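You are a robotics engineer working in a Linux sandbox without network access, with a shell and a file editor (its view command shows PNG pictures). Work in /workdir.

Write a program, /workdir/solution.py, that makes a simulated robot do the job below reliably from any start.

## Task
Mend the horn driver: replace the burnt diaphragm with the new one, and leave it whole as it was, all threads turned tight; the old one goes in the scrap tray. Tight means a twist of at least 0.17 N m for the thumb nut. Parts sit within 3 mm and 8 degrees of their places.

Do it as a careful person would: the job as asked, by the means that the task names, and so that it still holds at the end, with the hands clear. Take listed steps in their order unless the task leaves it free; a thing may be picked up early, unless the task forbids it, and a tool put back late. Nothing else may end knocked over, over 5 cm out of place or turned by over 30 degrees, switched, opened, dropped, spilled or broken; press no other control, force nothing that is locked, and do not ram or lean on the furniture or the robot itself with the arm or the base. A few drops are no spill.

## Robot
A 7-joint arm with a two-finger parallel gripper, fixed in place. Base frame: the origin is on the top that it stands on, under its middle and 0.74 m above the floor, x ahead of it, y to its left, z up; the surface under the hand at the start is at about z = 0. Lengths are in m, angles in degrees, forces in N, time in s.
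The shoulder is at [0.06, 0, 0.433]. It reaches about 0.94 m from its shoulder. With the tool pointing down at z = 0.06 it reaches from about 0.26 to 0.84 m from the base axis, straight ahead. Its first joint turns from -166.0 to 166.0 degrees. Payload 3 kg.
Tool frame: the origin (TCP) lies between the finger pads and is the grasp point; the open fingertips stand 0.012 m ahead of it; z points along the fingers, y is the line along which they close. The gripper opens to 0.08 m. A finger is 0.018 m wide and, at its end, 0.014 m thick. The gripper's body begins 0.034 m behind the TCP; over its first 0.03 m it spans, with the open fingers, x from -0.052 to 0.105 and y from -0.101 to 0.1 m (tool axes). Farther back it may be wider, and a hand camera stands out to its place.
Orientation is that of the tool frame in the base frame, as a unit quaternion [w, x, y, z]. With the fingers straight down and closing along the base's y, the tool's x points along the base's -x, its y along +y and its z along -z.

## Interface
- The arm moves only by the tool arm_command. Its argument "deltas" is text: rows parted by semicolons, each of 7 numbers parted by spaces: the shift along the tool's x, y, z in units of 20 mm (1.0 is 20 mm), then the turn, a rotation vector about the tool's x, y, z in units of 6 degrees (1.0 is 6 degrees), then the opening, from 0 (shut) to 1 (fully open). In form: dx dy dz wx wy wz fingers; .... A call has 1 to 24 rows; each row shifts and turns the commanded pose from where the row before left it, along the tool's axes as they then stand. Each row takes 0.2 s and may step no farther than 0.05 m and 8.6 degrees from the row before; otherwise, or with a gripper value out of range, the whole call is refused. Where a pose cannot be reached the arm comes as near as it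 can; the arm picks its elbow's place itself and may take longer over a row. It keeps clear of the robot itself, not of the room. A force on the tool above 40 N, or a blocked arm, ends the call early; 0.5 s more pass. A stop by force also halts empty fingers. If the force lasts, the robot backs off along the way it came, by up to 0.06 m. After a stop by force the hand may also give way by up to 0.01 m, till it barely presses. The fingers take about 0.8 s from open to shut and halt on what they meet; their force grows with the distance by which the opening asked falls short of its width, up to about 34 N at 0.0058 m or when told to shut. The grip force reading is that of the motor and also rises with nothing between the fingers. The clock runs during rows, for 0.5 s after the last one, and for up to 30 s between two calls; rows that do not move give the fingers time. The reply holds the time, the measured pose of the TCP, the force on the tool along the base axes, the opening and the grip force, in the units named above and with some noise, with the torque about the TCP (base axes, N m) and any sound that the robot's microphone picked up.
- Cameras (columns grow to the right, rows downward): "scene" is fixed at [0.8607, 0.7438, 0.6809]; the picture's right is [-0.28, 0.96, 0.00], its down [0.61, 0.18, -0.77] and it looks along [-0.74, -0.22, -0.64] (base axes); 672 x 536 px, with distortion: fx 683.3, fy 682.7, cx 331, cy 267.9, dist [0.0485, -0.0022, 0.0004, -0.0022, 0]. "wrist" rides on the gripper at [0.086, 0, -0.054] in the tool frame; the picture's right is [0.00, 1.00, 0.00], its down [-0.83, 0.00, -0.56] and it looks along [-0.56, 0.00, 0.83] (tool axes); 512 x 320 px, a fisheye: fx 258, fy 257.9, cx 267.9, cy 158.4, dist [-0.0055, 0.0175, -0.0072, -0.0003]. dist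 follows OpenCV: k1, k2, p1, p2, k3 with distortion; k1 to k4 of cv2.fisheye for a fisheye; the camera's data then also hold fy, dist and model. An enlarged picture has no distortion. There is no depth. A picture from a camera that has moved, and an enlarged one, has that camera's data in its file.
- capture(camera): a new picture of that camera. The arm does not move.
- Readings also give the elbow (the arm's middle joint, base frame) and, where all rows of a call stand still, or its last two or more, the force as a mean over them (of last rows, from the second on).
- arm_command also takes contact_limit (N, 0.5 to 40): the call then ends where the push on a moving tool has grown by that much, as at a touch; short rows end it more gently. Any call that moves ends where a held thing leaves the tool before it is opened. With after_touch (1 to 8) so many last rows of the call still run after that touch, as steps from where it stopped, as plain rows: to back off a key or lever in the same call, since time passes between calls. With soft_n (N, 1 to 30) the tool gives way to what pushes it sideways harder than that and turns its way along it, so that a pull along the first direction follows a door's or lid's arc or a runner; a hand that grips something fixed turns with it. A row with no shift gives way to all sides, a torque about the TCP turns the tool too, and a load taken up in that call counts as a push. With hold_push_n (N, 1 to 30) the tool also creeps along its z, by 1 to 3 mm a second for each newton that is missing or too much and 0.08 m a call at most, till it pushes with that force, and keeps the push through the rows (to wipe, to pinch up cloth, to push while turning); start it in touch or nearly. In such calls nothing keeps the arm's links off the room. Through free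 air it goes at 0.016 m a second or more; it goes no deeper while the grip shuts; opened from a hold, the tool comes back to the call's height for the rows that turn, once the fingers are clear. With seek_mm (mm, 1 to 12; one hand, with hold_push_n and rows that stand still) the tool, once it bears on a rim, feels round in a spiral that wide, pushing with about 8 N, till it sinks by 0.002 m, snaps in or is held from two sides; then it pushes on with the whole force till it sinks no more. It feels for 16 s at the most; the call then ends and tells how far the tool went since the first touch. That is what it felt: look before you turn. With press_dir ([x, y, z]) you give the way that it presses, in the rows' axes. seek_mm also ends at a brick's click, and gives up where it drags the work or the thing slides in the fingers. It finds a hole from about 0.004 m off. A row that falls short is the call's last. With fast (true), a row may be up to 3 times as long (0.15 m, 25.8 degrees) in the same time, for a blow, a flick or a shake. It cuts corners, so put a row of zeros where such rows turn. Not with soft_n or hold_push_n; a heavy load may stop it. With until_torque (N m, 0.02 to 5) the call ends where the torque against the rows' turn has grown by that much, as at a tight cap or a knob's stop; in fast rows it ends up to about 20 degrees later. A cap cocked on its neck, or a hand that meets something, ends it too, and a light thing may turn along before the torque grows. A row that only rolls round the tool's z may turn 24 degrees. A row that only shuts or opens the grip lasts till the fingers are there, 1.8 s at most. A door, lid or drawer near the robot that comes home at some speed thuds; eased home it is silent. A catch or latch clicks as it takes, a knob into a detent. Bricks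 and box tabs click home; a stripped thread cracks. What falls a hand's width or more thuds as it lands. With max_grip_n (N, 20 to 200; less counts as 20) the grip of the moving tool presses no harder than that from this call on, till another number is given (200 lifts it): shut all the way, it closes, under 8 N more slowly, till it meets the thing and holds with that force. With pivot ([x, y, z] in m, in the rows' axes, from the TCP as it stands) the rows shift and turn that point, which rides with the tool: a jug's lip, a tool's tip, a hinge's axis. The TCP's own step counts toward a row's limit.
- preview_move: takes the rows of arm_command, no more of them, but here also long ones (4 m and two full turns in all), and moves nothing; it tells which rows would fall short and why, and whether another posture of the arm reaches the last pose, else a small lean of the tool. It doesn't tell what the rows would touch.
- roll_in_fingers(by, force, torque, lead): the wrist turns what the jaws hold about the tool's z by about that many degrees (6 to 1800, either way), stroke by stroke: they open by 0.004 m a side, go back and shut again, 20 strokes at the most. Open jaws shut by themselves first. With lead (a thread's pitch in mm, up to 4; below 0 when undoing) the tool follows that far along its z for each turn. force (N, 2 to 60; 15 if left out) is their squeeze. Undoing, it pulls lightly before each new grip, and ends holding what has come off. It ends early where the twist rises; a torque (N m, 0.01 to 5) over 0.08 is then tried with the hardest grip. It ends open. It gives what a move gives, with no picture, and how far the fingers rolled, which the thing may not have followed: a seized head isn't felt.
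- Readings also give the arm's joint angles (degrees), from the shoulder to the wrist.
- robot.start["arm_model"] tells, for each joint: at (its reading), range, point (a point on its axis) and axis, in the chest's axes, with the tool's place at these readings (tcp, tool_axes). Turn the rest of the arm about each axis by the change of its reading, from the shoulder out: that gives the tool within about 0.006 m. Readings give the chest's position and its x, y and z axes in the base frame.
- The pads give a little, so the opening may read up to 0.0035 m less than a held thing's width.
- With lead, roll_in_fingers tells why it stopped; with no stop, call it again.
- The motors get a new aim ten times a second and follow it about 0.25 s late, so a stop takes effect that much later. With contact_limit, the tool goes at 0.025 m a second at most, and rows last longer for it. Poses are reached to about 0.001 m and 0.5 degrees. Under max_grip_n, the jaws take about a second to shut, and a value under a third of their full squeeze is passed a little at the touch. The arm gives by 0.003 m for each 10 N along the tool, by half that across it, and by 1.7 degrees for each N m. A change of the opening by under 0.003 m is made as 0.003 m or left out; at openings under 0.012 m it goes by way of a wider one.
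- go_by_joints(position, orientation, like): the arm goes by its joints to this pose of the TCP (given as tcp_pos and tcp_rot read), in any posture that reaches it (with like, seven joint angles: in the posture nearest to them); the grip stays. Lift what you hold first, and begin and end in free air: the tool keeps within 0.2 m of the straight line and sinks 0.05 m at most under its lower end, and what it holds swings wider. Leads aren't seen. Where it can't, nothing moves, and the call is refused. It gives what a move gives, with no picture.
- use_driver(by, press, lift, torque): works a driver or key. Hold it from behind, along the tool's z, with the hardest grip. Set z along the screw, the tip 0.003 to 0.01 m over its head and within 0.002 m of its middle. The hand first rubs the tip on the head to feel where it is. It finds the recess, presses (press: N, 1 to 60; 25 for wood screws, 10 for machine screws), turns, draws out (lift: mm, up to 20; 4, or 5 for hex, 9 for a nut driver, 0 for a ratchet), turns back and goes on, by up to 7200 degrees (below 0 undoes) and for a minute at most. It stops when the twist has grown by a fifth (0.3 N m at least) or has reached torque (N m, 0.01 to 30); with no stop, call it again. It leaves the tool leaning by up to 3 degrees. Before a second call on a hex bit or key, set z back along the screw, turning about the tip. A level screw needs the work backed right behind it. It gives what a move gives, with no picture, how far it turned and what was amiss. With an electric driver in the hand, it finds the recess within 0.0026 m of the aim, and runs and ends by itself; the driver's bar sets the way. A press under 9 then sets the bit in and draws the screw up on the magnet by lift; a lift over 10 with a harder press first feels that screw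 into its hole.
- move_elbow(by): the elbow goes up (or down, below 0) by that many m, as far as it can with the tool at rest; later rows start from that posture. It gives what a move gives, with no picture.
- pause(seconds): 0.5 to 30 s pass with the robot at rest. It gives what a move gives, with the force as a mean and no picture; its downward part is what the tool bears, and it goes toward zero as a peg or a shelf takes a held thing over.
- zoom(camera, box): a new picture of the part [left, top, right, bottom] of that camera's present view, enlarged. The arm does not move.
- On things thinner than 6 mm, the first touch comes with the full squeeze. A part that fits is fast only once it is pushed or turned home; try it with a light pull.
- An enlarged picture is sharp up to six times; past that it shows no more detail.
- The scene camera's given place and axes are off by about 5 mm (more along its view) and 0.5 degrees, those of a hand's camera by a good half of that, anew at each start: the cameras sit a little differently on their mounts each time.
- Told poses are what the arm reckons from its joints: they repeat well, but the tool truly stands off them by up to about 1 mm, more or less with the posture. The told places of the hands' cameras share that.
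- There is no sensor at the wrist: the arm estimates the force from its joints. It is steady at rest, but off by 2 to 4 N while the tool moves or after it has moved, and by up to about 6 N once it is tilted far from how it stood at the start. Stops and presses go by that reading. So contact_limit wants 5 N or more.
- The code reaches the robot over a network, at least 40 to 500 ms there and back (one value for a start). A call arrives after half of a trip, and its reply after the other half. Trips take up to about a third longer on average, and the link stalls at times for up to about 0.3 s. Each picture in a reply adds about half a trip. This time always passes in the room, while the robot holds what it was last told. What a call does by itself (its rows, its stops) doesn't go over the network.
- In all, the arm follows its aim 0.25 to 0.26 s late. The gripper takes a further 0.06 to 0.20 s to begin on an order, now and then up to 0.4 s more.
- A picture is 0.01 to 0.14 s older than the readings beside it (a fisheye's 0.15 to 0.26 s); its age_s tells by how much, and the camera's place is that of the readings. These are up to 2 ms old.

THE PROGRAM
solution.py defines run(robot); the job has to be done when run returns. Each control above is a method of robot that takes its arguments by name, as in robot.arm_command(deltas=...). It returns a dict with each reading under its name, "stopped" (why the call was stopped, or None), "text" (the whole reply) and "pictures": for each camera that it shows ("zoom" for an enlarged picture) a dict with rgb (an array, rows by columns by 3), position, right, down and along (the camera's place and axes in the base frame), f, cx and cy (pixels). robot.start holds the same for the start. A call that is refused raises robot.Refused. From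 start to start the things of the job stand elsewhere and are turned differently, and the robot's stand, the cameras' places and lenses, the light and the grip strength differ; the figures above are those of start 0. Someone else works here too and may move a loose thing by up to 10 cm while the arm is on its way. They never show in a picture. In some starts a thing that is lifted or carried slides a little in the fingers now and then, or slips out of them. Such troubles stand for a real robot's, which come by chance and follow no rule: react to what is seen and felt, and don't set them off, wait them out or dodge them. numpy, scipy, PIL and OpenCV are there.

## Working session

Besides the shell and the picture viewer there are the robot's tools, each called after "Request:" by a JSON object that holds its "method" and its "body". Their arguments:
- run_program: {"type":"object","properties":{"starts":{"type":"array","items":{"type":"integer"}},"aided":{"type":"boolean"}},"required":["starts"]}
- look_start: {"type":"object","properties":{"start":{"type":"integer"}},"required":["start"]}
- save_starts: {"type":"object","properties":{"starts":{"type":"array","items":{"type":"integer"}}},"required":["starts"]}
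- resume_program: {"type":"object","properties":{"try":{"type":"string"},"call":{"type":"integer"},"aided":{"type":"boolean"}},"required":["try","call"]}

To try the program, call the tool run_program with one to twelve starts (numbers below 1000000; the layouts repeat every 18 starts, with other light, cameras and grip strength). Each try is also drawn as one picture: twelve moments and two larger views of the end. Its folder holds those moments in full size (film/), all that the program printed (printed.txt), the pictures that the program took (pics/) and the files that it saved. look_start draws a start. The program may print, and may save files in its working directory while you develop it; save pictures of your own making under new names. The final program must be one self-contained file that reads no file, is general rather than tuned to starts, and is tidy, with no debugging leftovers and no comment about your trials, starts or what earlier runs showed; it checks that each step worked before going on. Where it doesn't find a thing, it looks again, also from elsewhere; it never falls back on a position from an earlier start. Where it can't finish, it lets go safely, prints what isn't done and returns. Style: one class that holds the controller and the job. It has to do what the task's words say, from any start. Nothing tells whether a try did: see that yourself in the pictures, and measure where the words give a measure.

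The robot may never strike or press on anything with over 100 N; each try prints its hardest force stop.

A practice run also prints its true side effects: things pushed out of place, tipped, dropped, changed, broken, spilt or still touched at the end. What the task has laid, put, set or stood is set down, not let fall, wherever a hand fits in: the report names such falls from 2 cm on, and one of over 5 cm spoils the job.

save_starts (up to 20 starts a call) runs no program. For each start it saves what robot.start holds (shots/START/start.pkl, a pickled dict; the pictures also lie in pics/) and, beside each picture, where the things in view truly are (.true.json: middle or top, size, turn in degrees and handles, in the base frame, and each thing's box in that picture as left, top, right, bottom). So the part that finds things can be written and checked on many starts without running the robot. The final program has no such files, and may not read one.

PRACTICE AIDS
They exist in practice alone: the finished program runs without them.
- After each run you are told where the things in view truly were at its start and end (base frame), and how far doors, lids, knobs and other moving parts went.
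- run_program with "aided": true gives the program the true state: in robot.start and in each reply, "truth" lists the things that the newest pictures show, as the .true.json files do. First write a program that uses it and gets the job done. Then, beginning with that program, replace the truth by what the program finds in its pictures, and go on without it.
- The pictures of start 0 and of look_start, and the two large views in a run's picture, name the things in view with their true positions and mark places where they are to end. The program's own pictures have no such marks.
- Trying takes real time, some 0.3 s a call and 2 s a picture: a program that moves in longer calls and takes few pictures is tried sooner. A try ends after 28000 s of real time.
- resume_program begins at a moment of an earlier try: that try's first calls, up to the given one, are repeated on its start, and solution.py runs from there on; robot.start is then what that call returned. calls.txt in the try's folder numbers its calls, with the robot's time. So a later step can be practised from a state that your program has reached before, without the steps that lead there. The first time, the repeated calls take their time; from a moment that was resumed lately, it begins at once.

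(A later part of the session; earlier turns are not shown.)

```bash
cd /workdir && cat src/b_motion.py
```

```text
class HornDriverJob:
    """Drives the arm, reads the pictures and carries out the repair.

    A step raises LookupError when a part is not where it was taken to be; the step is then
    begun anew with a fresh look. RuntimeError means that the job cannot go on.
    """

    def __init__(self, robot):
        self.robot = robot
        self.held = None                # the name of the part in the fingers
        self.in_hand = None             # its centre and axes in the tool frame
        self.read(robot.start)
        self.aim, self.grip = self.pose.copy(), 1.0
        lens = robot.start['pictures']['wrist']
        axes = tool_axes(self.pose)
        self.lens = dict(lens, eye=axes.T @ (lens['position'] - self.pose[:3]),
                         axes=np.array([lens['right'], lens['down'], lens['along']]) @ axes)
        self.mount_shift, self.mount_turn = np.zeros(3), np.eye(3)
        self.scene_shift = np.zeros(3)
        self.balance = {}
        self.table_views = []
        self.driver = None              # the magnet's centre and axes
        self.pins = 0.0                 # the pins' direction from the magnet's x
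        self.tray = None                # its centre and turn
        self.fitted = {*NUTS, 'cover', 'burnt'}
        self.stood = set()              # the parts that were seen to stand upright on the table
        self.places = {}                # each part's centre and axes when it was last seen
        self.bodies = {'stand': [prism(np.array([-0.03, 0.035]), 0, [0.18] * 4, 0.11)]}

    # ---------------------------------------------------------------- moving

    def read(self, reply):
        """Keeps a reply's readings."""
        w, x, y, z = reply['tcp_rot']
        axes = Rotation.from_quat([x, y, z, w]).as_matrix()
        point = np.array(reply['tcp_pos'])
        lean = lean_of(-axes[:, 2])
        turn = angle_of(leaning(lean).T @ -axes[:, 0])
        by_joint = bearing(point) - reply['joint angles'][6]
        self.pose = pose_of(point, by_joint + wrap(turn - by_joint), lean)
        self.opening = reply['opening']
        self.reply = reply

    @staticmethod
    def row(start, end, grip):
        axes = tool_axes(start)
        shift = axes.T @ (end[:3] - start[:3])
        turn = Rotation.from_matrix(axes.T @ tool_axes(end)).as_rotvec(degrees=True)
        return ' '.join('%.5f' % value for value in (*(shift / 0.02), *(turn / 6), grip))

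    def send(self, poses, grips, **limits):
        """Runs through the poses; returns why the arm stopped early, or None."""
        for first in range(0, len(poses), 24):
            rows = []
            for pose, grip in zip(poses[first:first + 24], grips[first:first + 24]):
                rows.append(self.row(self.aim, pose, grip))
                self.aim, self.grip = pose.copy(), grip
            self.read(self.robot.arm_command(deltas=';'.join(rows), **limits))
            stopped = self.reply['stopped'] or next((key for key in self.reply if 'out of reach' in key), None)
            if stopped:
                self.aim = self.pose.copy()
            if self.held and (self.opening < 0.004 or 'left the tool' in str(stopped)):
                name = self.let_go()
                raise LookupError(f'the {name} slipped out of the fingers')
            if stopped:
                return stopped
        return None

    def move(self, goal, step=0.03, rest=0, **limits):
        poses = list(between(self.aim, goal, step)) + [goal] * rest
        return self.send(poses, [self.grip] * len(poses), **limits)

    def set_opening(self, width):
        self.send([self.aim] * 2, [width / FULL_OPENING] * 2)

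    def gaps(self, pose, balls, ignore=None):
        """The gaps between the arm, whose hand these balls cover, and each known thing."""
        hand, wrist = pose[:3] + balls[:, :3] @ tool_axes(pose).T, wrist_of(pose)
        forearm = wrist + np.outer(np.arange(0, 0.3, 0.05), unit(SHOULDER + 0.2 * UP - wrist))
        points, radii = np.vstack([hand, forearm]), np.r_[balls[:, 3], [0.07] * len(forearm)]
        gaps = [(hand[:, 2] * np.where(balls[:, 2] > -0.02, 8, 1)).min(),    # fingers may go low
                (apart(hand, SHOULDER) - balls[:, 3]).min() - 0.08]
        gaps += [min((gap_to(body, points) - radii).min() for body in bodies)
                 for name, bodies in self.bodies.items() if name != ignore]
        return np.array(gaps)

    @staticmethod
    def within_reach(pose):
        """Whether the arm, elbow up, gets to a pose without a joint near its end."""
        wrist, way = wrist_of(pose) - SHOULDER, bearing(pose[:3])
        span, out, along = np.linalg.norm(wrist), heading(way), tool_axes(pose)[:, 2]
        if not (FOLDED < span < STRETCHED and wrist @ out > 0.12 and abs(way) < 150):
            return False
        forearm = np.arctan2(wrist @ out, -wrist[2]) - np.arccos(
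            (FOREARM ** 2 + span ** 2 - UPPER_ARM ** 2) / (2 * FOREARM * span))
        return (np.degrees(forearm - np.arctan2(along @ out, -along[2])) > WRIST_BEND
                and TURN_RANGE[0] <= pose[3] - way <= TURN_RANGE[1] and np.linalg.norm(pose[4:]) <= 55)

    def arm_reaches(self, pose):
        """Asks the robot whether it gets to a pose."""
        way = [self.aim, *round_the_arm(self.aim, pose)[:-1:4], pose]
        rows = ';'.join(self.row(a, b, self.grip) for a, b in zip(way, way[1:]))
        verdict = str(self.robot.preview_move(deltas=rows).get('would fall short'))
        return str(len(way) - 1) not in re.findall(r'\d+', verdict.split('(')[0])

    def choose(self, options, width, ignore=None):
        """The best of (cost, pose) that the arm reaches; a narrow gap counts heavily against one."""
        self.unwind()
        balls = hand_points(width)
        queue = [(cost, index, False) for index, (cost, _) in enumerate(options)]
        heapq.heapify(queue)
        asked = 0
        while queue and asked < 40:
            cost, index, rated = heapq.heappop(queue)
            pose = options[index][1]
            if rated:
                asked += 1
                if self.arm_reaches(pose):
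                    return pose
            elif self.within_reach(pose) and self.within_reach(raised(pose, 0.02)):
                gaps = self.gaps(pose, balls, ignore)
                if gaps.min() > 0.001:
                    cost += 50 * (np.maximum(1 - gaps / 0.015, 0) ** 2).sum()
                    heapq.heappush(queue, (cost, index, True))
        return None

    def keep_elbow_up(self):
        """Raises the elbow when it has swung aside, where it would come near the things around."""
        sideways = heading(bearing(wrist_of(self.pose)) + 90)
        if abs((self.reply['elbow'] - SHOULDER) @ sideways) > 0.14:
            self.read(self.robot.move_elbow(by=0.3))

    def unwind(self):
        """Restores the arm's plain posture, high above the table, when a roll joint has flipped over."""
        joints, way = self.reply['joint angles'], bearing(self.aim[:3])
        if max(abs(joints[2]), abs(joints[4])) < 90:
            return
        high = at_height(self.aim, 0.38) + max(0.48 - apart(self.aim, SHOULDER), 0) * heading(way)
        self.move(raised(self.aim, 0.03))
        self.move(pose_of(high, self.aim[3], 45 * heading(way - 90)[:2]), contact_limit=12)
        if self.pose[2] > 0.33:
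            self.read(self.robot.go_by_joints(position=self.reply['tcp_pos'], orientation=self.reply['tcp_rot'],
                                              like=[way, -10, 0, 160, 0, -15, way - self.pose[3]]))
            self.aim = self.pose.copy()

    def free_way(self, goal):
        """The lowest way to a pose that clears everything."""
        start, balls = self.aim, hand_points(max(self.opening, self.grip * FULL_OPENING))
        if self.held:
            centre, axes = self.in_hand
            load = centre + rim_points(part_of(self.held)['shape']) @ axes.T
            balls = np.vstack([balls, np.column_stack([load, np.zeros(len(load))])])
        at_ends = min(self.gaps(end, balls).min() for end in (start, goal))
        swing = bearing(goal[:3]) - bearing(start[:3])
        for needed, height in product((0.012, 0.003), np.arange(max(start[2], goal[2]), 0.42, 0.02)):
            lifted = pose_of(at_height(start, height), start[3], start[4:])
            over = pose_of(at_height(goal, height), goal[3], goal[4:])
            turned_first = pose_of(lifted[:3], goal[3] - swing, start[4:])
            turned_last = pose_of(over[:3], start[3] + swing, goal[4:])
            for detour in ([], [turned_first], [turned_last]):
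                corners, way = [start, lifted, *detour, over, goal], [start]
                for a, b in zip(corners, corners[1:]):
                    for pose in [] if np.allclose(a, b) else round_the_arm(a, b):
                        way += list(between(way[-1], pose, 0.045))
                if all(self.gaps(pose, balls).min() >= min(needed, at_ends - 0.002) for pose in way[1:]):
                    return way[1:] + list(between(way[-1], goal, 0.02)) + [goal]
        raise LookupError('there is no free way for the arm')

    def travel(self, goal):
        """Goes to a pose in free air."""
        way = self.free_way(goal)
        self.keep_elbow_up()
        stopped = self.send(way, [self.grip] * len(way))
        if stopped:
            raise LookupError('the arm was stopped on its way: ' + stopped)
        self.keep_elbow_up()
        if np.linalg.norm(goal[:3] - self.pose[:3]) > 0.008 or np.abs(goal - self.pose)[3:].max() > 4:
            raise LookupError('the arm fell short of its goal')

    def approach(self, goal):
        """Goes the last stretch to a pose with care and corrects the aim until it is there."""
        if self.move(goal, 0.005, rest=1, contact_limit=8):
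            return False
        for _ in range(4):
            miss = goal - self.pose
            if apart(goal, self.pose) < 0.0004 and np.abs(miss[3:]).max() < 0.35:
                break
            self.move(self.aim + miss * 0.8, rest=1)
        return True

    # ---------------------------------------------------------------- pictures

    def view(self, picture, camera):
        """A picture with its colours balanced and its camera's place corrected."""
        image = picture['rgb'].astype(np.float32) / 255
        if camera not in self.balance:
            top = image.max(2)
            grey = image[(top - image.min(2) < 0.27 * top) & (top > 0.18) & (top < 0.75)]
            self.balance[camera] = np.median(grey / grey.mean(1, keepdims=True), 0), np.median(grey)
        gains, level = self.balance[camera]
        image /= gains
        view = dict(picture, image=image, level=level, hsv=cv2.cvtColor(image, cv2.COLOR_RGB2HSV),
                    tool=tool_axes(self.pose) if camera == 'wrist' else None)
        self.place_camera(view)
        return view

    def place_camera(self, view):
        tool = view['tool']
        view['eye'] = np.array(view['position'])
        view['axes'] = np.array([view['right'], view['down'], view['along']])
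        if tool is None:
            view['eye'] += self.scene_shift
        else:
            view['eye'] += tool @ self.mount_shift
            view['axes'] = view['axes'] @ (tool @ self.mount_turn @ tool.T).T

    def wide(self, camera):
        return self.view(self.robot.capture(camera=camera)['pictures'][camera], camera)

    def close_up(self, centre, radius):
        """An enlarged picture from the hand's camera of a ball in space."""
        local = tool_axes(self.pose).T @ (centre - self.pose[:3])
        ways = unit(lattice([-1, 0, 1], [-1, 0, 1], [-1, 0, 1])[:, :3])
        pixels = project(self.lens, local + radius * ways)
        size = self.lens['rgb'].shape[1::-1]
        box = np.clip([pixels.min(0), pixels.max(0)], 0, size).round().astype(int)
        if (box[1] - box[0]).min() < 16:
            raise LookupError("the place is out of the hand camera's sight")
        reply = self.robot.zoom(camera='wrist', box=box.ravel().tolist())
        return self.view(reply['pictures']['zoom'], 'wrist')

    def patches(self, view, name, floor=0.0, around=SHOULDER, half=1.0):
        """Things that look like this one in a wide picture, likeliest first: (score, centre, turn)."""
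        colour, z, area = LOOKS[kind_of(name)]
        others = ['leaflet', *(nut for nut in NUTS if name in NUTS and nut in self.fitted)]
        if floor == 0 and name in (*NUTS, 'burnt', 'new'):
            others.append('magnet')
        screens = [body for other in others for body in self.bodies.get(other, [])]
        step = 0.0025 if half > 0.5 else 0.0015
        grid = level_grid(around, half, step, floor + z)
        table = sample(view, mask_of(view, 'table'), grid, np.nan)
        mask = (sample(view, mask_of(view, colour), grid) > 0.5).astype(np.uint8)
        mask = cv2.morphologyEx(mask, cv2.MORPH_CLOSE, np.ones((3, 3), np.uint8))
        found = []
        for outline in cv2.findContours(mask, cv2.RETR_EXTERNAL, cv2.CHAIN_APPROX_SIMPLE)[0]:
            size = cv2.contourArea(cv2.convexHull(outline)) * step ** 2 / area
            if not 0.3 < size < 2.5:
                continue
            middle, sides, turn = cv2.minAreaRect(outline)
            centre = grid[0, 0] + step * np.array([*middle, 0])
            sight = np.linspace(view['eye'], centre, 400)
            if any(gap_to(body, sight).min() < -0.003 for body in screens):
                continue
            ring = middle + heading(np.arange(0, 360, 10))[:, :2] * (max(sides) / 2 + 0.025 / step)
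            about = cv2.remap(table, ring[None].astype(np.float32), None, cv2.INTER_NEAREST)
            on_table = np.nansum(about) / max(np.isfinite(about).sum(), 18)
            score = min(size, 1 / size) ** 0.5 * min(sides) / max(sides) * (0.1 + 0.9 * on_table)
            found.append((score, centre, turn + 90 * (sides[1] > sides[0])))
        return sorted(found, key=lambda patch: -patch[0])

    def find_leaflet(self, views, near):
        """Fits the outline of the standing leaflet's printed face, which is turned toward near."""
        half_width, half_depth, height = LEAFLET
        whites = [np.log(cv2.GaussianBlur(view['image'].min(2), (0, 0), 1.2) + 0.05) for view in views]

        def frame(margin):
            across, rise = np.linspace(-half_width, half_width, 14), np.linspace(0.05, 0.95, 7)
            y = np.r_[across, across, [half_width + margin] * 7, [-half_width - margin] * 7]
            up = np.r_[[-margin / height] * 14, [1 + margin / height] * 14, rise, rise]
            return np.stack([half_depth * (up - 1), y, height * up], -1)

        def best(origin, turns, depths, shifts, margin):
            marks, weights = np.vstack([frame(-margin), frame(margin)]), np.repeat([2, 1, 1], 14) / 56
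            offsets, results = lattice(depths, shifts, [0])[:, :3], []
            for turn in turns:
                centres = at_height(origin, 0) + offsets @ about_z(turn).T
                score = -0.01 * np.linalg.norm(offsets, axis=1)
                for view, white in zip(views, whites):
                    seen = sample(view, white, centres[:, None] + marks @ about_z(turn).T, np.nan)
                    brighter = np.clip((seen[:, :42] - seen[:, 42:]) / 0.25, -0.3, 1)
                    score += np.nan_to_num(brighter - 0.35) @ weights
                results.append((score.max(), centres[score.argmax()], turn))
            return max(results, key=lambda result: result[0])

        _, centre, turn = best(near, np.arange(0, 360, 4), np.arange(0.14, 0.5, 0.01),
                               np.arange(-0.25, 0.25, 0.015), 0.012)
        score, centre, turn = best(centre, turn + np.arange(-4, 4.1), np.arange(-0.016, 0.017, 0.002),
                                   np.arange(-0.024, 0.025, 0.004), 0.006)
        if score > 0.2:
            self.bodies['leaflet'] = [tent(centre, turn)]
```

```bash
cd /workdir && cat src/c_fit.py
```

```text
    # ---------------------------------------------------------------- fitting shapes

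    def fit(self, shape, place, views, freedom, reaches, colour=False, frame=np.eye(3), calibrate=False):
        """Moves a shape until its edges lie on those of the pictures.

        freedom tells how far it may shift along and turn about the axes of frame (m, radians).
        With colour, the borders of its coloured pieces are used; with calibrate, the hand camera's
        mount is corrected too. Returns the place and the share of edges that were found there.
        """
        centre, axes = place
        spread = np.r_[freedom, np.repeat([0.002, 0.004], 3) * calibrate]
        moved = np.zeros(12)
        for reach in reaches:
            slopes, offsets, weights = [], [], []
            for view in views:
                points, across, pieces, borders = outlines(shape, axes.T @ (view['eye'] - centre))
                points, across, image = centre + points @ axes.T, across @ axes.T, view['image']
                if colour:
                    tint = next(piece[5] for piece in shape if piece[5])
                    use = borders & np.array([piece[5] == tint for piece in shape])[pieces]
                    points, across, image = points[use], across[use], mask_of(view, tint)
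                if not len(points):
                    return place, 0.0
                offset, weight = find_edges(view, image, points, across, reach, colour)
                slopes.append(np.hstack([across @ frame, np.cross(points - centre, across) @ frame,
                                         -across @ view['tool'],
                                         -np.cross(points - view['eye'], across) @ view['tool']]))
                offsets.append(offset)
                weights.append(weight)
            slopes, offsets, weights = map(np.concatenate, (slopes, offsets, weights))
            slopes, step = slopes * spread / reach, np.zeros(12)
            for tolerance in (1.0, 0.7, 0.5, 0.35, 0.35):
                trust = 4 * weights / (1 + ((offsets / reach - slopes @ step) / tolerance) ** 2) ** 2
                step = np.linalg.solve(slopes.T @ (slopes * trust[:, None]) + np.eye(12),
                                       slopes.T @ (trust * offsets / reach) - moved)
            moved += step
            step *= spread
            centre, axes = centre + frame @ step[:3], spin(frame @ step[3:6]) @ axes
            if calibrate:
                self.mount_shift += step[6:9]
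                self.mount_turn = spin(step[9:]) @ self.mount_turn
                for view in views:
                    self.place_camera(view)
        return (centre, axes), np.mean((weights > 0.15) & (np.abs(offsets) < 0.6 * reach))

    @staticmethod
    def contrast(shape, place, views):
        """How well the edges of a shape's off-centre pieces show at this place."""
        centre, axes = place
        marks = np.array([bool(piece[0] or piece[1]) for piece in shape])
        steps = []
        for view in views:
            points, across, pieces, _ = outlines(shape, axes.T @ (view['eye'] - centre))
            pairs = points[:, None] + np.array([[-0.0008], [0.0008]]) * across[:, None]
            seen = sample(view, view['image'], centre + pairs @ axes.T, np.nan)[marks[pieces]]
            steps += list(np.linalg.norm(seen[:, 0] - seen[:, 1], axis=1) / (seen.max((1, 2)) + 0.1))
        return np.mean(np.minimum(np.nan_to_num(steps), 0.4)) if steps else 0.0

    def turned_to_fit(self, shape, place, views, turns):
        """The turn about its own axis, of those given, at which a shape's marks show best."""
        centre, axes = place
        return max(turns, key=lambda turn: self.contrast(shape, (centre, axes @ about_z(turn)), views))

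    def best_fit(self, shape, starts, views, freedom, frame=np.eye(3)):
        """Fits a shape's round pieces from several starts, with and without the help of colour."""
        shape, fits = round_pieces(shape), []
        for start in starts:
            by_colour, _ = self.fit(shape, start, views, freedom, COARSE + MEDIUM, True, frame)
            for place, reaches in ((start, MEDIUM + FINE), (by_colour, MEDIUM + FINE), (by_colour, FINE[1:])):
                fits.append(self.fit(shape, place, views, freedom, reaches, frame=frame))
        return sorted(fits, key=lambda fit: -fit[1])

    def fit_loose(self, name, views, centre, turn):
        """The place of a part that lies near this centre in any attitude."""
        shape, period = part_of(name)['shape'], part_of(name)['period']
        if name in NUTS:
            leans = [UPRIGHT, (180, 0), *(heading(np.arange(0, 360, 30))[:, :2] * 80)]
            starts = [(centre + 0.007 * leaning(lean)[:, 2], leaning(lean)) for lean in leans]
        else:
            leans = [UPRIGHT, *(heading(np.arange(0, 360, 45))[:, :2] * 22)]
            starts = [(centre, leaning(lean)) for lean in leans]
        freedom = [0.01, 0.01, 0.01, 0.3, 0.3, 0.3]
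        for (centre, axes), support in self.best_fit(shape, starts, views, freedom):
            if (centre + rim_points(shape) @ axes.T)[:, 2].min() > -0.004:
                axes = leaning(lean_of(axes[:, 2])) @ about_z(turn)
                if not period:
                    return (centre, axes), support
                turns = np.arange(-period / 2, period / 2, 1.0)
                axes = axes @ about_z(self.turned_to_fit(shape, (centre, axes), views, turns))
                return self.fit(shape, (centre, axes), views, freedom, FINE)
        return starts[0], 0.0

    def driver_shape(self):
        """What shows of the driver with the parts that are on it now."""
        if 'cover' in self.fitted:
            floor = COVER_TOP
            shape = shifted(round_pieces(PARTS['cover']['shape']), 0, 0, PARTS['cover']['seat'])
        else:
            floor = MAGNET_TOP
            shape = [(0, 0, floor, floor, 0.060, None)]
            for kind in self.fitted:
                shape += shifted(round_pieces(PARTS[kind]['shape']), 0, 0, PARTS[kind]['seat'])
            if not self.fitted:
                shape += [(0, 0, floor, floor, 0.0133, 'red'), (0, 0, floor, floor, 0.0159, None)]
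                shape += self.pin_shape(self.pins)
        for nut, (x, y) in zip(NUTS, STUDS):
            if nut in self.fitted:
                head = [(*piece[:5], None) for piece in PARTS['nut']['shape'][1:]]
                shape += shifted(head, x, y, PARTS['nut']['seat'])
            else:
                shape += shifted(self.stud_shape(floor), x, y, 0)
        return shape

    @staticmethod
    def stud_shape(floor):
        return [(0, 0, floor, STUD_TOP - 0.0014, 0.0029, None), (0, 0, STUD_TOP, STUD_TOP, 0.0021, None)]

    @staticmethod
    def pin_shape(turn):
        return [(*(side * PIN_RADIUS * heading(turn)[:2]), MAGNET_TOP, PIN_TOP, 0.0012, None)
                for side in (-1, 1)]

    def fit_driver(self, views, near=None, calibrate=False):
        """Fits the driver from its last place, or afresh near a point; tells whether it fits."""
        shape, place = self.driver_shape(), self.driver
        sliding, turning = [0.01, 0.01, 0, 0, 0, 0], [0.005, 0.005, 0, 0, 0, 0.05]
        if near is not None:
            place = at_height(near, 0), np.eye(3) if place is None else place[1]
            place, _ = self.fit(shape, place, views, sliding, COARSE, colour=True, calibrate=calibrate)
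        place, _ = self.fit(round_pieces(shape), place, views, sliding, MEDIUM, calibrate=calibrate)
        turns = np.arange(-4, 4.1, 0.5) if near is None else np.arange(-60, 60, 0.7)
        place = place[0], place[1] @ about_z(self.turned_to_fit(shape, place, views, turns))
        if not self.fitted:
            self.pins = max((0, 60, 120), key=lambda turn: self.contrast(self.pin_shape(turn), place, views))
            shape = self.driver_shape()
        place, support = self.fit(shape, place, views, turning, FINE, calibrate=calibrate)
        if support < 0.45:
            return False
        self.driver = centre, axes = place
        self.bodies['magnet'] = [post(centre, 0.063, MAGNET_TOP)] + [
            post(centre + axes @ [x, y, 0], 0.004, STUD_TOP) for x, y in STUDS]
        for name in self.fitted:
            self.note(name, self.seat_of(name))
        return True

    def seat_of(self, name):
        """A part's centre and axes when it is home on the driver."""
        centre, axes = self.driver
        x, y = STUDS[NUTS.index(name)] if name in NUTS else (0, 0)
        turn = self.pins if name in ('new', 'burnt') else 0
        return centre + axes @ [x, y, part_of(name)['seat']], axes @ about_z(turn)

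    def note(self, name, place):
        self.places[name] = place
        self.bodies[name] = bodies_of(part_of(name)['shape'], *place)

    # ---------------------------------------------------------------- finding things

    def hover(self, point, height, turn=None, unlike=None):
        """Brings the hand over a point to look at it: at about this turn, or far from that one."""
        way, options = bearing(point), []
        for offset in np.arange(TURN_RANGE[0] + 5, TURN_RANGE[1], 15):
            if unlike is None:
                cost = 0.03 * abs(way + offset - (self.aim[3] if turn is None else turn))
            else:
                cost = 0.1 * abs(abs(way + offset - unlike) - 120)
            for lean in (0, 10, 20, -10, -20, -30):
                for extra in (0, 0.03, 0.07):
                    pose = pose_of(point, way + offset, heading(way - 90)[:2] * lean)
                    options.append((cost + 0.5 * abs(lean) + 150 * extra, backed(pose, height + extra)))
        pose = self.choose(options, FULL_OPENING)
        if pose is not None:
            self.travel(pose)
        return pose is not None

    def sightings(self, name, last, floor=0.0):
        """Places at which to look for a thing: where it was, then wherever a wider look shows it."""
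        if last is not None:
            yield last
        middle = 0.0 if self.driver is None else bearing(self.driver[0])
        outlooks = [None] + [at_height(last, 0.0)] * (last is not None) + [
            at_height(SHOULDER, 0.0) + 0.5 * heading(middle + turn) for turn in (0, -35, 35, -70, 70)]
        for outlook in outlooks:
            if outlook is not None and not self.hover(outlook, 0.33, bearing(outlook)):
                continue
            for camera in ('scene',) if outlook is None else ('wrist', 'scene'):
                for score, centre, _ in self.patches(self.wide(camera), name, floor)[:2]:
                    if score > 0.15 or floor > 0 and score > 0.05:
                        yield centre

    def see_cork(self, view, around):
        for score, centre, turn in self.patches(view, 'cork', 0, around, 0.25)[:1]:
            if score > 0.55:
                self.bodies['cork'] = [prism(centre, turn, [0.041] * 4, 0.010), post(centre, 0.024, 0.018)]

    def see_tray(self, view, least):
        """Notes the tray if it shows well enough in this picture."""
        half_length, half_width, height, floor = TRAY
        for score, centre, turn in self.patches(view, 'tray')[:1]:
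            if score > least:
                self.tray = at_height(centre, floor), turn
                self.bodies['tray'] = [
                    prism(centre + (out - 0.002) * heading(turn + side), turn + side, [0.004, span] * 2, height)
                    for side, out, span in zip((0, 90, 180, 270), [half_length, half_width] * 2,
                                               [half_width, half_length] * 2)]
                return True
        return False

    def see_driver(self, turn=None):
        """Looks at the driver from above and notes its exact place."""
        self.hover(at_height(self.driver[0], 0.06), 0.08, turn)
        if self.fit_driver([self.close_up(at_height(self.driver[0], 0.06), 0.068)]):
            return
        top = next((kind for kind in ('cover', 'new', 'burnt') if kind in self.fitted), 'pole')
        for near in self.sightings(top, self.driver[0], MAGNET_TOP):
            if self.hover(at_height(near, 0.06), 0.12):
                for _, centre, _ in self.patches(self.wide('wrist'), top, MAGNET_TOP, near, 0.2)[:1]:
                    self.hover(at_height(centre, 0.06), 0.08, turn)
                    if self.fit_driver([self.close_up(at_height(centre, 0.06), 0.075)], centre):
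                        return
        raise LookupError('the driver is not to be seen')

    def stud_offset(self, name):
        """How far a nut's stud, seen from close by, stands from where it was taken to be."""
        foot = at_height(self.seat_of(name)[0], 0)
        views = [self.close_up(foot + 0.062 * UP, 0.016)]
        (centre, _), support = self.fit(self.stud_shape(COVER_TOP), (foot, np.eye(3)), views,
                                        [0.001, 0.001, 0, 0, 0, 0], FINE)
        return (centre - foot) * (support > 0.6)

    def close_up_of(self, name, place):
        return self.close_up(place[0], part_of(name)['size'] + 0.008)

    def shows_at(self, name, place):
        """Whether a part lies at about this place, in the hand camera's sight; notes it if so."""
        shape, views = part_of(name)['shape'], [self.close_up_of(name, place)]
        place, _ = self.best_fit(shape, [place], views, [0.005, 0.005, 0, 0, 0, 0])[0]
        if part_of(name)['period']:
            place = place[0], place[1] @ about_z(self.turned_to_fit(shape, place, views, np.arange(-12, 13)))
        place, support = self.fit(shape, place, views, [0.003, 0.003, 0, 0, 0, 0.03], FINE)
        if support > 0.55:
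            self.note(name, place)
        return support > 0.55

    def locate(self, name):
        """Finds a loose part, measures it from two sides and notes its place."""
        last, axes = self.places.get(name, (None, np.eye(3)))
        on_driver = COVER_TOP if 'cover' in self.fitted else MAGNET_TOP
        for near in self.sightings(name, last):
            over_driver = apart(near, self.driver[0]) < 0.09
            if not self.hover(at_height(near, 0.06 if over_driver else 0.015), 0.1):
                continue
            if near is last and name in self.stood and self.shows_at(name, self.places[name]):
                return
            view = self.wide('wrist')
            self.see_cork(view, near)
            found = self.patches(view, name, 0, near, 0.2)
            found += [(score + 0.5, centre, turn) for score, centre, turn in
                      self.patches(view, name, on_driver, near, 0.2) if apart(centre, self.driver[0]) < 0.065]
            for _, centre, _ in sorted(found, key=lambda patch: 3 * apart(patch[1], near) - patch[0])[:2]:
                if apart(centre, near) > 0.02 and not self.hover(centre, 0.1):
                    continue
                radius = part_of(name)['size'] + 0.014
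                near, views = centre, [self.close_up(centre, radius)]
                self.hover(centre, 0.1, unlike=self.aim[3])
                views.append(self.close_up(centre, radius))
                place, support = self.fit_loose(name, views, centre, angle_of(axes[:, 0]))
                if support > 0.5:
                    self.see_cork(self.wide('wrist'), centre)
                    self.swap_nuts(name, place)
                    self.note(name, place)
                    self.stood.discard(name)
                    return
        raise LookupError(f'the {name} is not to be seen')

    def swap_nuts(self, name, place):
        """The nuts are alike: when the one found is another, that one takes over the lost one's part."""
        for other in set(NUTS) - self.fitted - {name} if name in NUTS else ():
            if apart(self.places[other][0], place[0]) < 0.012:
                self.note(other, self.places[name])
                self.stood.discard(other)

    def measure_held(self):
        """Measures how the part sits in the fingers, between which it can only slide and swivel."""
        part, tool = part_of(self.held), tool_axes(self.pose)
        shape, (centre, axes) = part['shape'], self.held_place(self.pose)
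        views = [self.close_up(centre - 0.003 * UP, part['size'] + 0.01)]
        freedom = [0.004, 0.0004, 0.004, 0.006, 0.1, 0.006]
        for slips, pitches, least in (((0, 0.0055), (0, -2.5, 2.5), 0.7),
                                      ((0, 0.0055, 0.011), (0, -8, 8, -16, 16, -28, 28), 0.45)):
            starts = [(centre - slip * UP, spin(np.radians(pitch) * tool[:, 1]) @ axes)
                      for slip in slips for pitch in pitches]
            place, support = self.best_fit(shape, starts, views, freedom, tool)[0]
            if support > least:
                break
        else:
            raise LookupError(f'the {self.held} does not show well in the fingers')
        if part['period']:
            turn = self.turned_to_fit(shape, place, views, np.arange(-25, 25, 0.5))
            place, freedom[5] = (place[0], place[1] @ about_z(turn)), 0.03
            place, _ = self.fit(shape, place, views, freedom, FINE, frame=tool)
        self.in_hand = tool.T @ (place[0] - self.pose[:3]), tool.T @ place[1]

    def held_place(self, pose):
        tool = tool_axes(pose)
        return pose[:3] + tool @ self.in_hand[0], tool @ self.in_hand[1]

    def survey(self):
        """Finds the driver and what stands round it, and corrects the hand camera on the driver."""
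        scene = self.view(self.robot.start['pictures']['scene'], 'scene')
        self.wide('wrist')
        guesses = [centre for _, centre, _ in self.patches(scene, 'cover', MAGNET_TOP)]
        self.move(pose_of(at_height(self.aim, max(self.aim[2], 0.33)), self.aim[3]))
        for near in self.sightings('cover', guesses[0] if guesses else None, MAGNET_TOP):
            if not self.hover(at_height(near, 0), 0.33, bearing(near)):
                continue
            del self.balance['wrist']
            above = self.wide('wrist')
            found = [centre for score, centre, _ in self.patches(above, 'cover', MAGNET_TOP, near, 0.2)
                     if score > 0.35]
            if found:
                break
        else:
            raise LookupError('the driver is not to be seen')
        centre, self.table_views = found[0], [scene, self.wide('scene'), above]
        for turn in (-85, 85, 170):
            self.hover(at_height(centre, 0), 0.33, bearing(centre) + turn)
            self.table_views.append(self.wide('wrist'))
        for _, seen, _ in self.patches(scene, 'cover', MAGNET_TOP)[:1]:
            if apart(seen, centre) < 0.04:
                self.scene_shift += centre - seen
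        for view in self.table_views:
            self.place_camera(view)
        self.find_leaflet(self.table_views, centre)
        self.bodies['magnet'] = [post(centre, 0.07, 0.09)]

        views = []
        for turn, height, aside in ((170, 0.16, 0.03), (170, 0.12, 0), (90, 0.14, -0.03), (10, 0.12, 0),
                                    (0, 0.17, 0.035), (-70, 0.135, 0)):
            turn += bearing(centre)
            self.travel(pose_of(at_height(centre, height) + aside * heading(turn + 90), turn))
            views.append(self.close_up(at_height(centre, 0.066), 0.072))
            if height > 0.13:
                self.table_views.append(self.wide('wrist'))
        if not self.fit_driver(views, centre, calibrate=True):
            raise LookupError('the driver does not show well')
        for view in self.table_views:
            self.place_camera(view)
        self.find_leaflet(self.table_views, centre)
        self.see_cork(scene, centre)
        self.see_tray(scene, 0.4)
        for score, seen, _ in self.patches(scene, 'new')[:1]:
            if score > 0.15:
                self.note('new', (seen, np.eye(3)))
```

```bash
cd /workdir && cat src/d_job.py
```

```text
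    # ---------------------------------------------------------------- handling parts

    def plan_grasp(self, name):
        """The best pose at which to close the fingers round a part."""
        part, (centre, axes), options = part_of(name), self.places[name], []
        pitches = [0] if name in self.fitted else np.arange(-180, 180, 5)
        holds = [(0, 0), (0, 0.002), (0, 0.004)]            # off the pads' middle: aside and ahead
        fallen = name in NUTS and tilt_of(axes) > 20
        if fallen and tilt_of(axes) > 120:                  # a nut on its head is taken by its stem
            centre, holds = centre - 0.02 * axes[:, 2], [(0, 0.004)]
        elif fallen:
            holds += [(-0.003, 0.006), (0.003, 0.006), (-0.005, 0.008), (0.005, 0.008)]
        for turn in np.arange(0, 360, 5):
            awkward = 0
            if name == 'cover':
                awkward = 2 * abs(wrap(turn + 90, 120))     # one hole is to face the camera
            elif name == 'new':
                off = abs(wrap(turn - 90, 60))              # the fingers are to pass between the studs
                awkward = 0.1 * off if off <= 10 else 15
            for pitch in pitches:
                tool = axes @ about_z(turn) @ FINGERS_DOWN @ spin([0, np.radians(pitch), 0])
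                if tool[2, 2] > -0.6:
                    continue
                for aside, ahead in holds:
                    pose = pose_with(centre - tool @ [aside, 0, part['depth'] + ahead], tool)
                    cost = (awkward + abs(pitch) + 0.3 * np.linalg.norm(pose[4:])
                            + (1500 if fallen else 6000) * ahead + 0.01 * abs(pose[3] - self.aim[3]))
                    options.append((cost, pose))
        pose = self.choose(options, part['width'] + 0.01, ignore=name)
        if pose is None:
            raise LookupError(f'the hand does not get at the {name}')
        return pose

    def pick(self, name):
        """Takes a part from the driver, or from wherever it lies, and lifts it."""
        part = part_of(name)
        if name in self.fitted:
            self.see_driver()
        else:
            self.locate(name)
        grasp, place = self.plan_grasp(name), self.places[name]
        self.set_opening(part['width'] + 0.01)
        self.travel(backed(grasp, 0.045))
        (centre, _), support = self.fit(round_pieces(part['shape']), place, [self.close_up_of(name, place)],
                                        [0.003, 0.003, 0, 0, 0, 0], MEDIUM + FINE)
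        if support < 0.4 or apart(centre, place[0]) > 0.002:
            raise LookupError(f'the {name} is no longer where it was')
        if not self.approach(backed(grasp, 0.022)) or self.move(backed(self.aim, -0.022), 0.003, contact_limit=7):
            raise LookupError(f'the fingers met something beside the {name}')
        self.set_opening(0)
        if not self.grips(name):
            raise LookupError(f'the fingers did not close on the {name}')
        self.take(name, place)
        self.fitted.discard(name)
        if self.move(raised(self.aim, 0.02), 0.002, contact_limit=12):
            self.let_go()
            if apart(place[0], self.seat_of(name)[0]) < 0.003:
                self.fitted.add(name)
            raise LookupError(f'the {name} does not come free')
        self.move(raised(self.aim, 0.008), rest=2)
        self.measure_held()

    def grips(self, name):
        """Whether the shut fingers stand as far apart as a piece of this part is wide; the pads give a little."""
        return any(abs(self.opening + 0.001 - 2 * radius) < 0.003
                   for _, _, bottom, top, radius, _ in part_of(name)['shape'] if top > bottom)

    def take(self, name, place):
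        """Notes that the fingers hold the part that is at this place."""
        tool = tool_axes(self.pose)
        self.held, self.in_hand = name, (tool.T @ (place[0] - self.pose[:3]) * [1, 0, 1], tool.T @ place[1])
        del self.bodies[name]
        self.stood.discard(name)

    def let_go(self):
        """Notes that the part is no longer held, and where it was last."""
        name, self.held = self.held, None
        self.note(name, self.held_place(self.pose))
        return name

    def release(self):
        width = part_of(self.let_go())['width']
        self.set_opening(width + 0.01)
        self.move(backed(self.aim, 0.045), 0.01, rest=2)

    def lower(self, goal, entry=0.0):
        """Lowers the held part until it touches; tells how far above the goal that was."""
        start = raised(goal, entry + 0.004)
        self.travel(raised(goal, 0.035))
        if self.approach(start):
            self.move(raised(self.aim, -entry - 0.0075), 0.001, contact_limit=6)
        return self.pose[2] - goal[2]

    def free_spot(self, name):
        """A point of bare table near the driver with room for a part and for the hand."""
        radius = max(piece[4] for piece in part_of(name)['shape'])
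        spots = np.vstack([self.driver[0] + out * heading(np.arange(0, 360, 8))
                           for out in np.arange(0.13, 0.3, 0.015)])
        rings = spots[:, None] + np.vstack([share * (radius + 0.03) * heading(np.arange(0, 360, 30))
                                            for share in (0.1, 0.55, 1.0)])
        bare = np.max([sample(view, mask_of(view, 'table'), rings) for view in self.table_views], 0).mean(1)
        costs = apart(spots, self.driver[0]) + np.maximum(0.97 - bare, 0) * 3
        off_middle = np.abs(apart(spots, SHOULDER) - 0.56)
        costs += 2 * np.maximum(off_middle - 0.11, 0) + 4 * np.maximum(off_middle - 0.16, 0)
        askew = tilt_of(FINGERS_DOWN @ self.in_hand[1]) > 20
        for other, bodies in self.bodies.items():
            wanted = {'magnet': 0.075, 'leaflet': 0.16, 'stand': 0.13, 'new': 0.1}.get(other, 0.05)
            if other not in self.fitted:
                gaps = np.min([gap_to(body, spots) for body in bodies], 0) - radius
                costs += 5 * np.maximum(wanted + 0.04 * askew - gaps, 0) + 10 * (gaps < 0.015)
        return spots[costs.argmin()]

    def plan_set_down(self, name, points):
        """The pose that stands the held part on one of these points, as upright as the arm can."""
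        part, (centre, axes), options = part_of(name), self.in_hand, []
        rims = centre + np.vstack([rim_points(part['shape']), -part['foot'] * UP]) @ axes.T
        own_lean = lean_of(FINGERS_DOWN @ axes[:, 2])
        leans = [UPRIGHT] + [heading(way)[:2] * lean for lean in range(8, 50, 8) for way in range(0, 360, 30)]
        for turn in bearing(points[0]) + np.arange(TURN_RANGE[0] + 5, TURN_RANGE[1], 10):
            righting = -about_z(turn)[:2, :2] @ own_lean
            for lean in [righting, *np.outer(np.arange(20, 56, 2.5), unit(righting)), *leans]:
                tool = tool_axes(pose_of(points[0], turn, lean))
                cost = tilt_of(tool @ axes) + 0.02 * abs(turn - self.aim[3])
                over = at_height(-tool @ centre, -(rims @ tool[2]).min())
                options += [(cost + 200 * apart(point, points[0]), pose_of(point + over, turn, lean))
                            for point in points]
        pose = self.choose(options, part['width'] + 0.01)
        if pose is None:
            raise LookupError(f'there is no way to set the {name} down')
        return pose

    def set_down(self, points):
        """Stands the held part on one of these points; tells whether it stays upright there."""
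        name = self.held
        goal = self.plan_set_down(name, points)
        above = self.lower(goal)
        if above > 0.0125:
            self.bodies[f'obstacle {len(self.bodies)}'] = [post(self.held_place(goal)[0], 0.03, above)]
            raise LookupError(f'the {name} met something on its way down')
        self.release()
        centre, axes = self.places[name]
        upright = at_height(centre, points[0][2] + part_of(name)['foot']), about_z(angle_of(axes[:, 0]))
        if self.shows_at(name, upright):
            self.stood.add(name)
        return name in self.stood

    def park(self):
        return self.set_down([self.free_spot(self.held)])

    def plan_seating(self, name):
        """The pose that brings the held part home on the driver."""
        part, (centre, axes), (target, seat) = part_of(name), self.in_hand, self.seat_of(name)
        foot, askew = -part['foot'] * UP, tilt_of(FINGERS_DOWN @ axes)
        if askew > 4:
            raise LookupError(f'the {name} sits askew in the fingers')
        if name in NUTS:
            target = target + THREAD_LENGTH * UP
            tools = [about_z(bearing(target) + STROKE[1]) @ FINGERS_DOWN]
        else:
            tools = [seat @ about_z(turn) @ axes.T for turn in range(0, 360, part['period'])]
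        options = []
        for index, tool in enumerate(tools):
            if askew < 1.5:
                tool = about_z(pose_with(target, tool)[3]) @ FINGERS_DOWN
            pose = pose_with(target + foot - tool @ (centre + axes @ foot), tool)
            cost = 5 * (index > 0) * (name == 'cover') + 0.01 * abs(pose[3] - self.aim[3])
            options.append((cost, raised(pose, 0.003)))     # at the end the fingertips all but touch
        pose = self.choose(options, part['width'] + 0.004)
        if pose is None:
            raise LookupError(f'this hold on the {name} does not suit its seat')
        return raised(pose, -0.003)

    def seat(self, name):
        """Fetches a part and lowers it onto its pins or studs; it is still held afterwards."""
        if name == 'cover':
            self.see_driver()                               # the held cover will hide it
        self.pick(name)
        part, goal = part_of(name), self.plan_seating(name)
        for nudge in (0, 0, *(part['play'] * heading(np.array([0, 180, 60, 240, 120, 300])))):
            if name != 'cover':
                self.see_driver(goal[3])
            self.travel(raised(self.plan_seating(name), 0.035))
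            self.measure_held()
            goal = self.plan_seating(name)
            goal[:3] += nudge + (self.stud_offset(name) if name in NUTS else 0)
            above = self.lower(goal, part['entry'])
            if above < 0.0035 and self.thread_takes() if name in NUTS else abs(above) < 0.002:
                return
            self.move(raised(self.aim, 0.02), 0.005)
        raise LookupError(f'the {name} does not go home')

    # ---------------------------------------------------------------- threads

    def reach_nut(self, name, turn):
        """Brings the open fingers round a nut on its stud; returns the stud's point for the TCP."""
        self.set_opening(NUT_OPENING)
        self.see_driver(bearing(self.driver[0]) + turn)
        point = at_height(self.seat_of(name)[0], NUT_GRIP_HEIGHT)
        grasp = pose_of(point, bearing(point) + turn)
        self.travel(raised(grasp, 0.035))
        if not self.approach(raised(grasp, 0.022)) or self.move(raised(self.aim, -0.022), 0.003, contact_limit=7):
            raise LookupError(f'the fingers met something beside the {name}')
        return self.aim[:3].copy()

    @staticmethod
    def rolled(start, turn):
        """A pose, followed by those that roll the hand from it to this turn from its bearing."""
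        last = bearing(start[:3]) + turn
        turns = np.linspace(start[3], last, int(np.ceil(abs(last - start[3]) / 23.9)) + 1)
        return [pose_of(start[:3], turn, start[4:]) for turn in turns]

    def regrip(self, point, turn):
        """Takes a new hold of a nut on its stud, with the hand at this turn."""
        back = self.rolled(pose_of(point, self.aim[3], self.aim[4:]), turn)
        grips = [self.grip, *[NUT_OPENING / FULL_OPENING] * len(back), 0]
        if self.send([back[0], *back, back[-1]], grips) or not self.grips('nut'):
            raise LookupError('the fingers did not close on the nut')

    def stroke(self, turn, pull):
        """Rolls the gripped nut to this turn from the hand's bearing, pulling or pressing lightly."""
        poses = self.rolled(raised(self.aim, pull), turn)
        stopped = self.send(poses, [0] * len(poses))
        if stopped:
            raise LookupError('the turn of the nut was stopped: ' + stopped)

    def thread_takes(self):
        """Gives the held nut a turn on its stud; tells whether it then withstands a light pull."""
        self.stroke(STROKE[0], -0.001)
        self.move(raised(self.aim, 0.003), rest=2)
        return self.aim[2] - self.pose[2] > 0.0012

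    def comes_off(self, name):
        """Pulls lightly at the gripped nut; tells whether that lifts it off its stud."""
        self.take(name, (self.pose[:3] - 0.0005 * UP, np.eye(3)))
        self.fitted.discard(name)
        if self.move(raised(self.aim, 0.008), 0.001, contact_limit=6):
            self.fitted.add(self.let_go())
            return False
        self.move(raised(self.aim, 0.025), 0.01, rest=2)
        self.measure_held()
        return True

    def unscrew(self, name):
        """Undoes a nut and lifts it off its stud."""
        point = self.reach_nut(name, STROKE[0])
        for count in range(18):
            self.regrip(point, STROKE[0])
            self.stroke(STROKE[1], 0.0025)
            gave_way = self.aim[2] - self.pose[2] < 0.001
            if (gave_way or count >= 9) and self.comes_off(name):
                return
        raise LookupError(f'the {name} does not come off')

    def start_nut(self, name):
        """Sets a nut on its stud and runs it most of the way down; returns the stud's point for the TCP."""
        self.seat(name)
        self.fitted.add(self.let_go())
        point = at_height(self.seat_of(name)[0], NUT_GRIP_HEIGHT)
        self.regrip(point, STROKE[1])
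        for count in range(7):
            self.stroke(STROKE[0], -0.001 if count < 2 else 0)
            self.regrip(point, STROKE[1])
        return point

    def leave_nut(self):
        self.set_opening(NUT_OPENING)
        self.move(raised(self.aim, 0.03), 0.01)

    # ---------------------------------------------------------------- the steps

    def put_aside(self, name):
        """Takes a nut or the cover off the driver and stands it on the table."""
        for _ in range(4):
            if name in NUTS and name in self.fitted:
                self.unscrew(name)
            else:
                self.pick(name)
            if self.park():
                return
        raise LookupError(f'the {name} does not stay upright')

    def find_tray(self):
        for near in self.sightings('tray', None if self.tray is None else self.tray[0]):
            if self.hover(at_height(near, 0.02), 0.13) and self.see_tray(self.wide('wrist'), 0.35):
                return
        raise LookupError('the scrap tray is not to be seen')

    def scrap_burnt(self):
        """Sets the burnt diaphragm down in the scrap tray."""
        offsets = lattice([0, -0.01, 0.01, -0.02, 0.02], [0, -0.01, 0.01], [0])[:, :3]
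        for _ in range(4):
            self.find_tray()
            centre, turn = self.tray
            if 'burnt' not in self.fitted:
                self.locate('burnt')
                off = np.abs(about_z(turn).T @ (self.places['burnt'][0] - centre))
                if (off < [TRAY[0] - 0.018, TRAY[1] - 0.018, 0.02]).all():
                    return
            self.pick('burnt')
            self.set_down(centre + offsets @ about_z(turn).T)
        raise LookupError('the burnt diaphragm is not in the tray')

    def put_on(self, name):
        """Puts the new diaphragm or the cover on the driver."""
        self.seat(name)
        self.release()
        self.fitted.add(name)
        self.hover(at_height(self.driver[0], 0.06), 0.08)
        if not self.fit_driver([self.close_up(at_height(self.driver[0], 0.06), 0.068)]):
            self.fitted.discard(name)
            raise LookupError(f'the {name} does not sit right')

    def tighten(self, name):
        """Turns a nut, which it first sets on its stud if need be, until it is tight.

        The wrist feels the twist only roughly, so each stop is followed by a firm turn in which
        the fingers slip round the head; the nut is tight once the wrist stops again at once.
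        """
        point = self.reach_nut(name, STROKE[1]) if name in self.fitted else self.start_nut(name)
        for _ in range(7):
            rolling = self.robot.roll_in_fingers(by=500, force=20, torque=TIGHT, lead=THREAD_PITCH)
            self.read(rolling)
            self.aim, self.grip = self.pose.copy(), NUT_OPENING / FULL_OPENING
            self.regrip(point, STROKE[1])
            if 'torque' in str(rolling['stopped']):
                self.move(pose_of(point, self.aim[3] - 96))
                if rolling['fingers rolled'] < 45:
                    return self.leave_nut()
            elif self.comes_off(name):
                raise LookupError(f'the thread of the {name} has not taken')
            self.regrip(point, STROKE[1])
        raise LookupError(f'the {name} does not get tight')

    def check_nut(self, name):
        """Tries a nut's twist once more, and feels whether it is down on the cover and not jammed above."""
        self.tighten(name)
        self.set_opening(0)
        top = at_height(self.seat_of(name)[0], PARTS['nut']['seat'] + 0.0055 + FINGERTIP)
        self.move(pose_of(top + 0.006 * UP, self.aim[3]), 0.005, contact_limit=8)
        self.move(raised(self.aim, -0.009), 0.001, contact_limit=6)
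        above = self.pose[2] - top[2]
        self.move(raised(self.aim, 0.02), 0.01)
        if above > 0.002:
            self.unscrew(name)
            raise LookupError(f'the {name} was jammed above its seat')

    def recover(self):
        """Frees the hand: what it holds is stood on the table, and it draws back."""
        self.aim = self.pose.copy()
        if self.held:
            self.move(raised(self.aim, 0.03), 0.01)
            self.park()
        else:
            self.set_opening(min(self.opening + 0.008, FULL_OPENING))
            self.move(backed(self.aim, 0.045 * (self.aim[2] < 0.12)), 0.01)

    def attempt(self, step, *arguments):
        """Carries out a step, beginning it anew after a mishap."""
        for count in range(10):
            try:
                if count:
                    self.recover()
                return step(*arguments)
            except (LookupError, self.robot.Refused) as trouble:
                print(f'{trouble}; trying again')
        raise RuntimeError('it failed again and again')

    def withdraw(self):
        """Lets go safely and lifts the hand clear."""
        try:
            self.recover()
        except (LookupError, self.robot.Refused):
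            if self.held:
                self.move(raised(self.aim, 0.01 - self.aim[2]), 0.003, contact_limit=6)
                self.release()
        self.move(raised(self.aim, max(0.22 - self.aim[2], 0)))

    def run(self):
        steps = [('find the driver', self.survey)]
        steps += [(f'take off the {name}', self.put_aside, name) for name in (*NUTS, 'cover')]
        steps += [('put the burnt diaphragm in the scrap tray', self.scrap_burnt),
                  ('fit the new diaphragm', self.put_on, 'new'), ('fit the cover', self.put_on, 'cover')]
        steps += [(f'screw on the {name}', self.tighten, name) for name in NUTS]
        steps += [(f'check the {name}', self.check_nut, name) for name in NUTS]
        try:
            while steps:
                self.attempt(*steps[0][1:])
                steps.pop(0)
            print('The driver is mended.')
        except RuntimeError as trouble:
            print(f'Stopped, as {trouble}. Not done: ' + ', '.join(step[0] for step in steps))
        self.withdraw()
```

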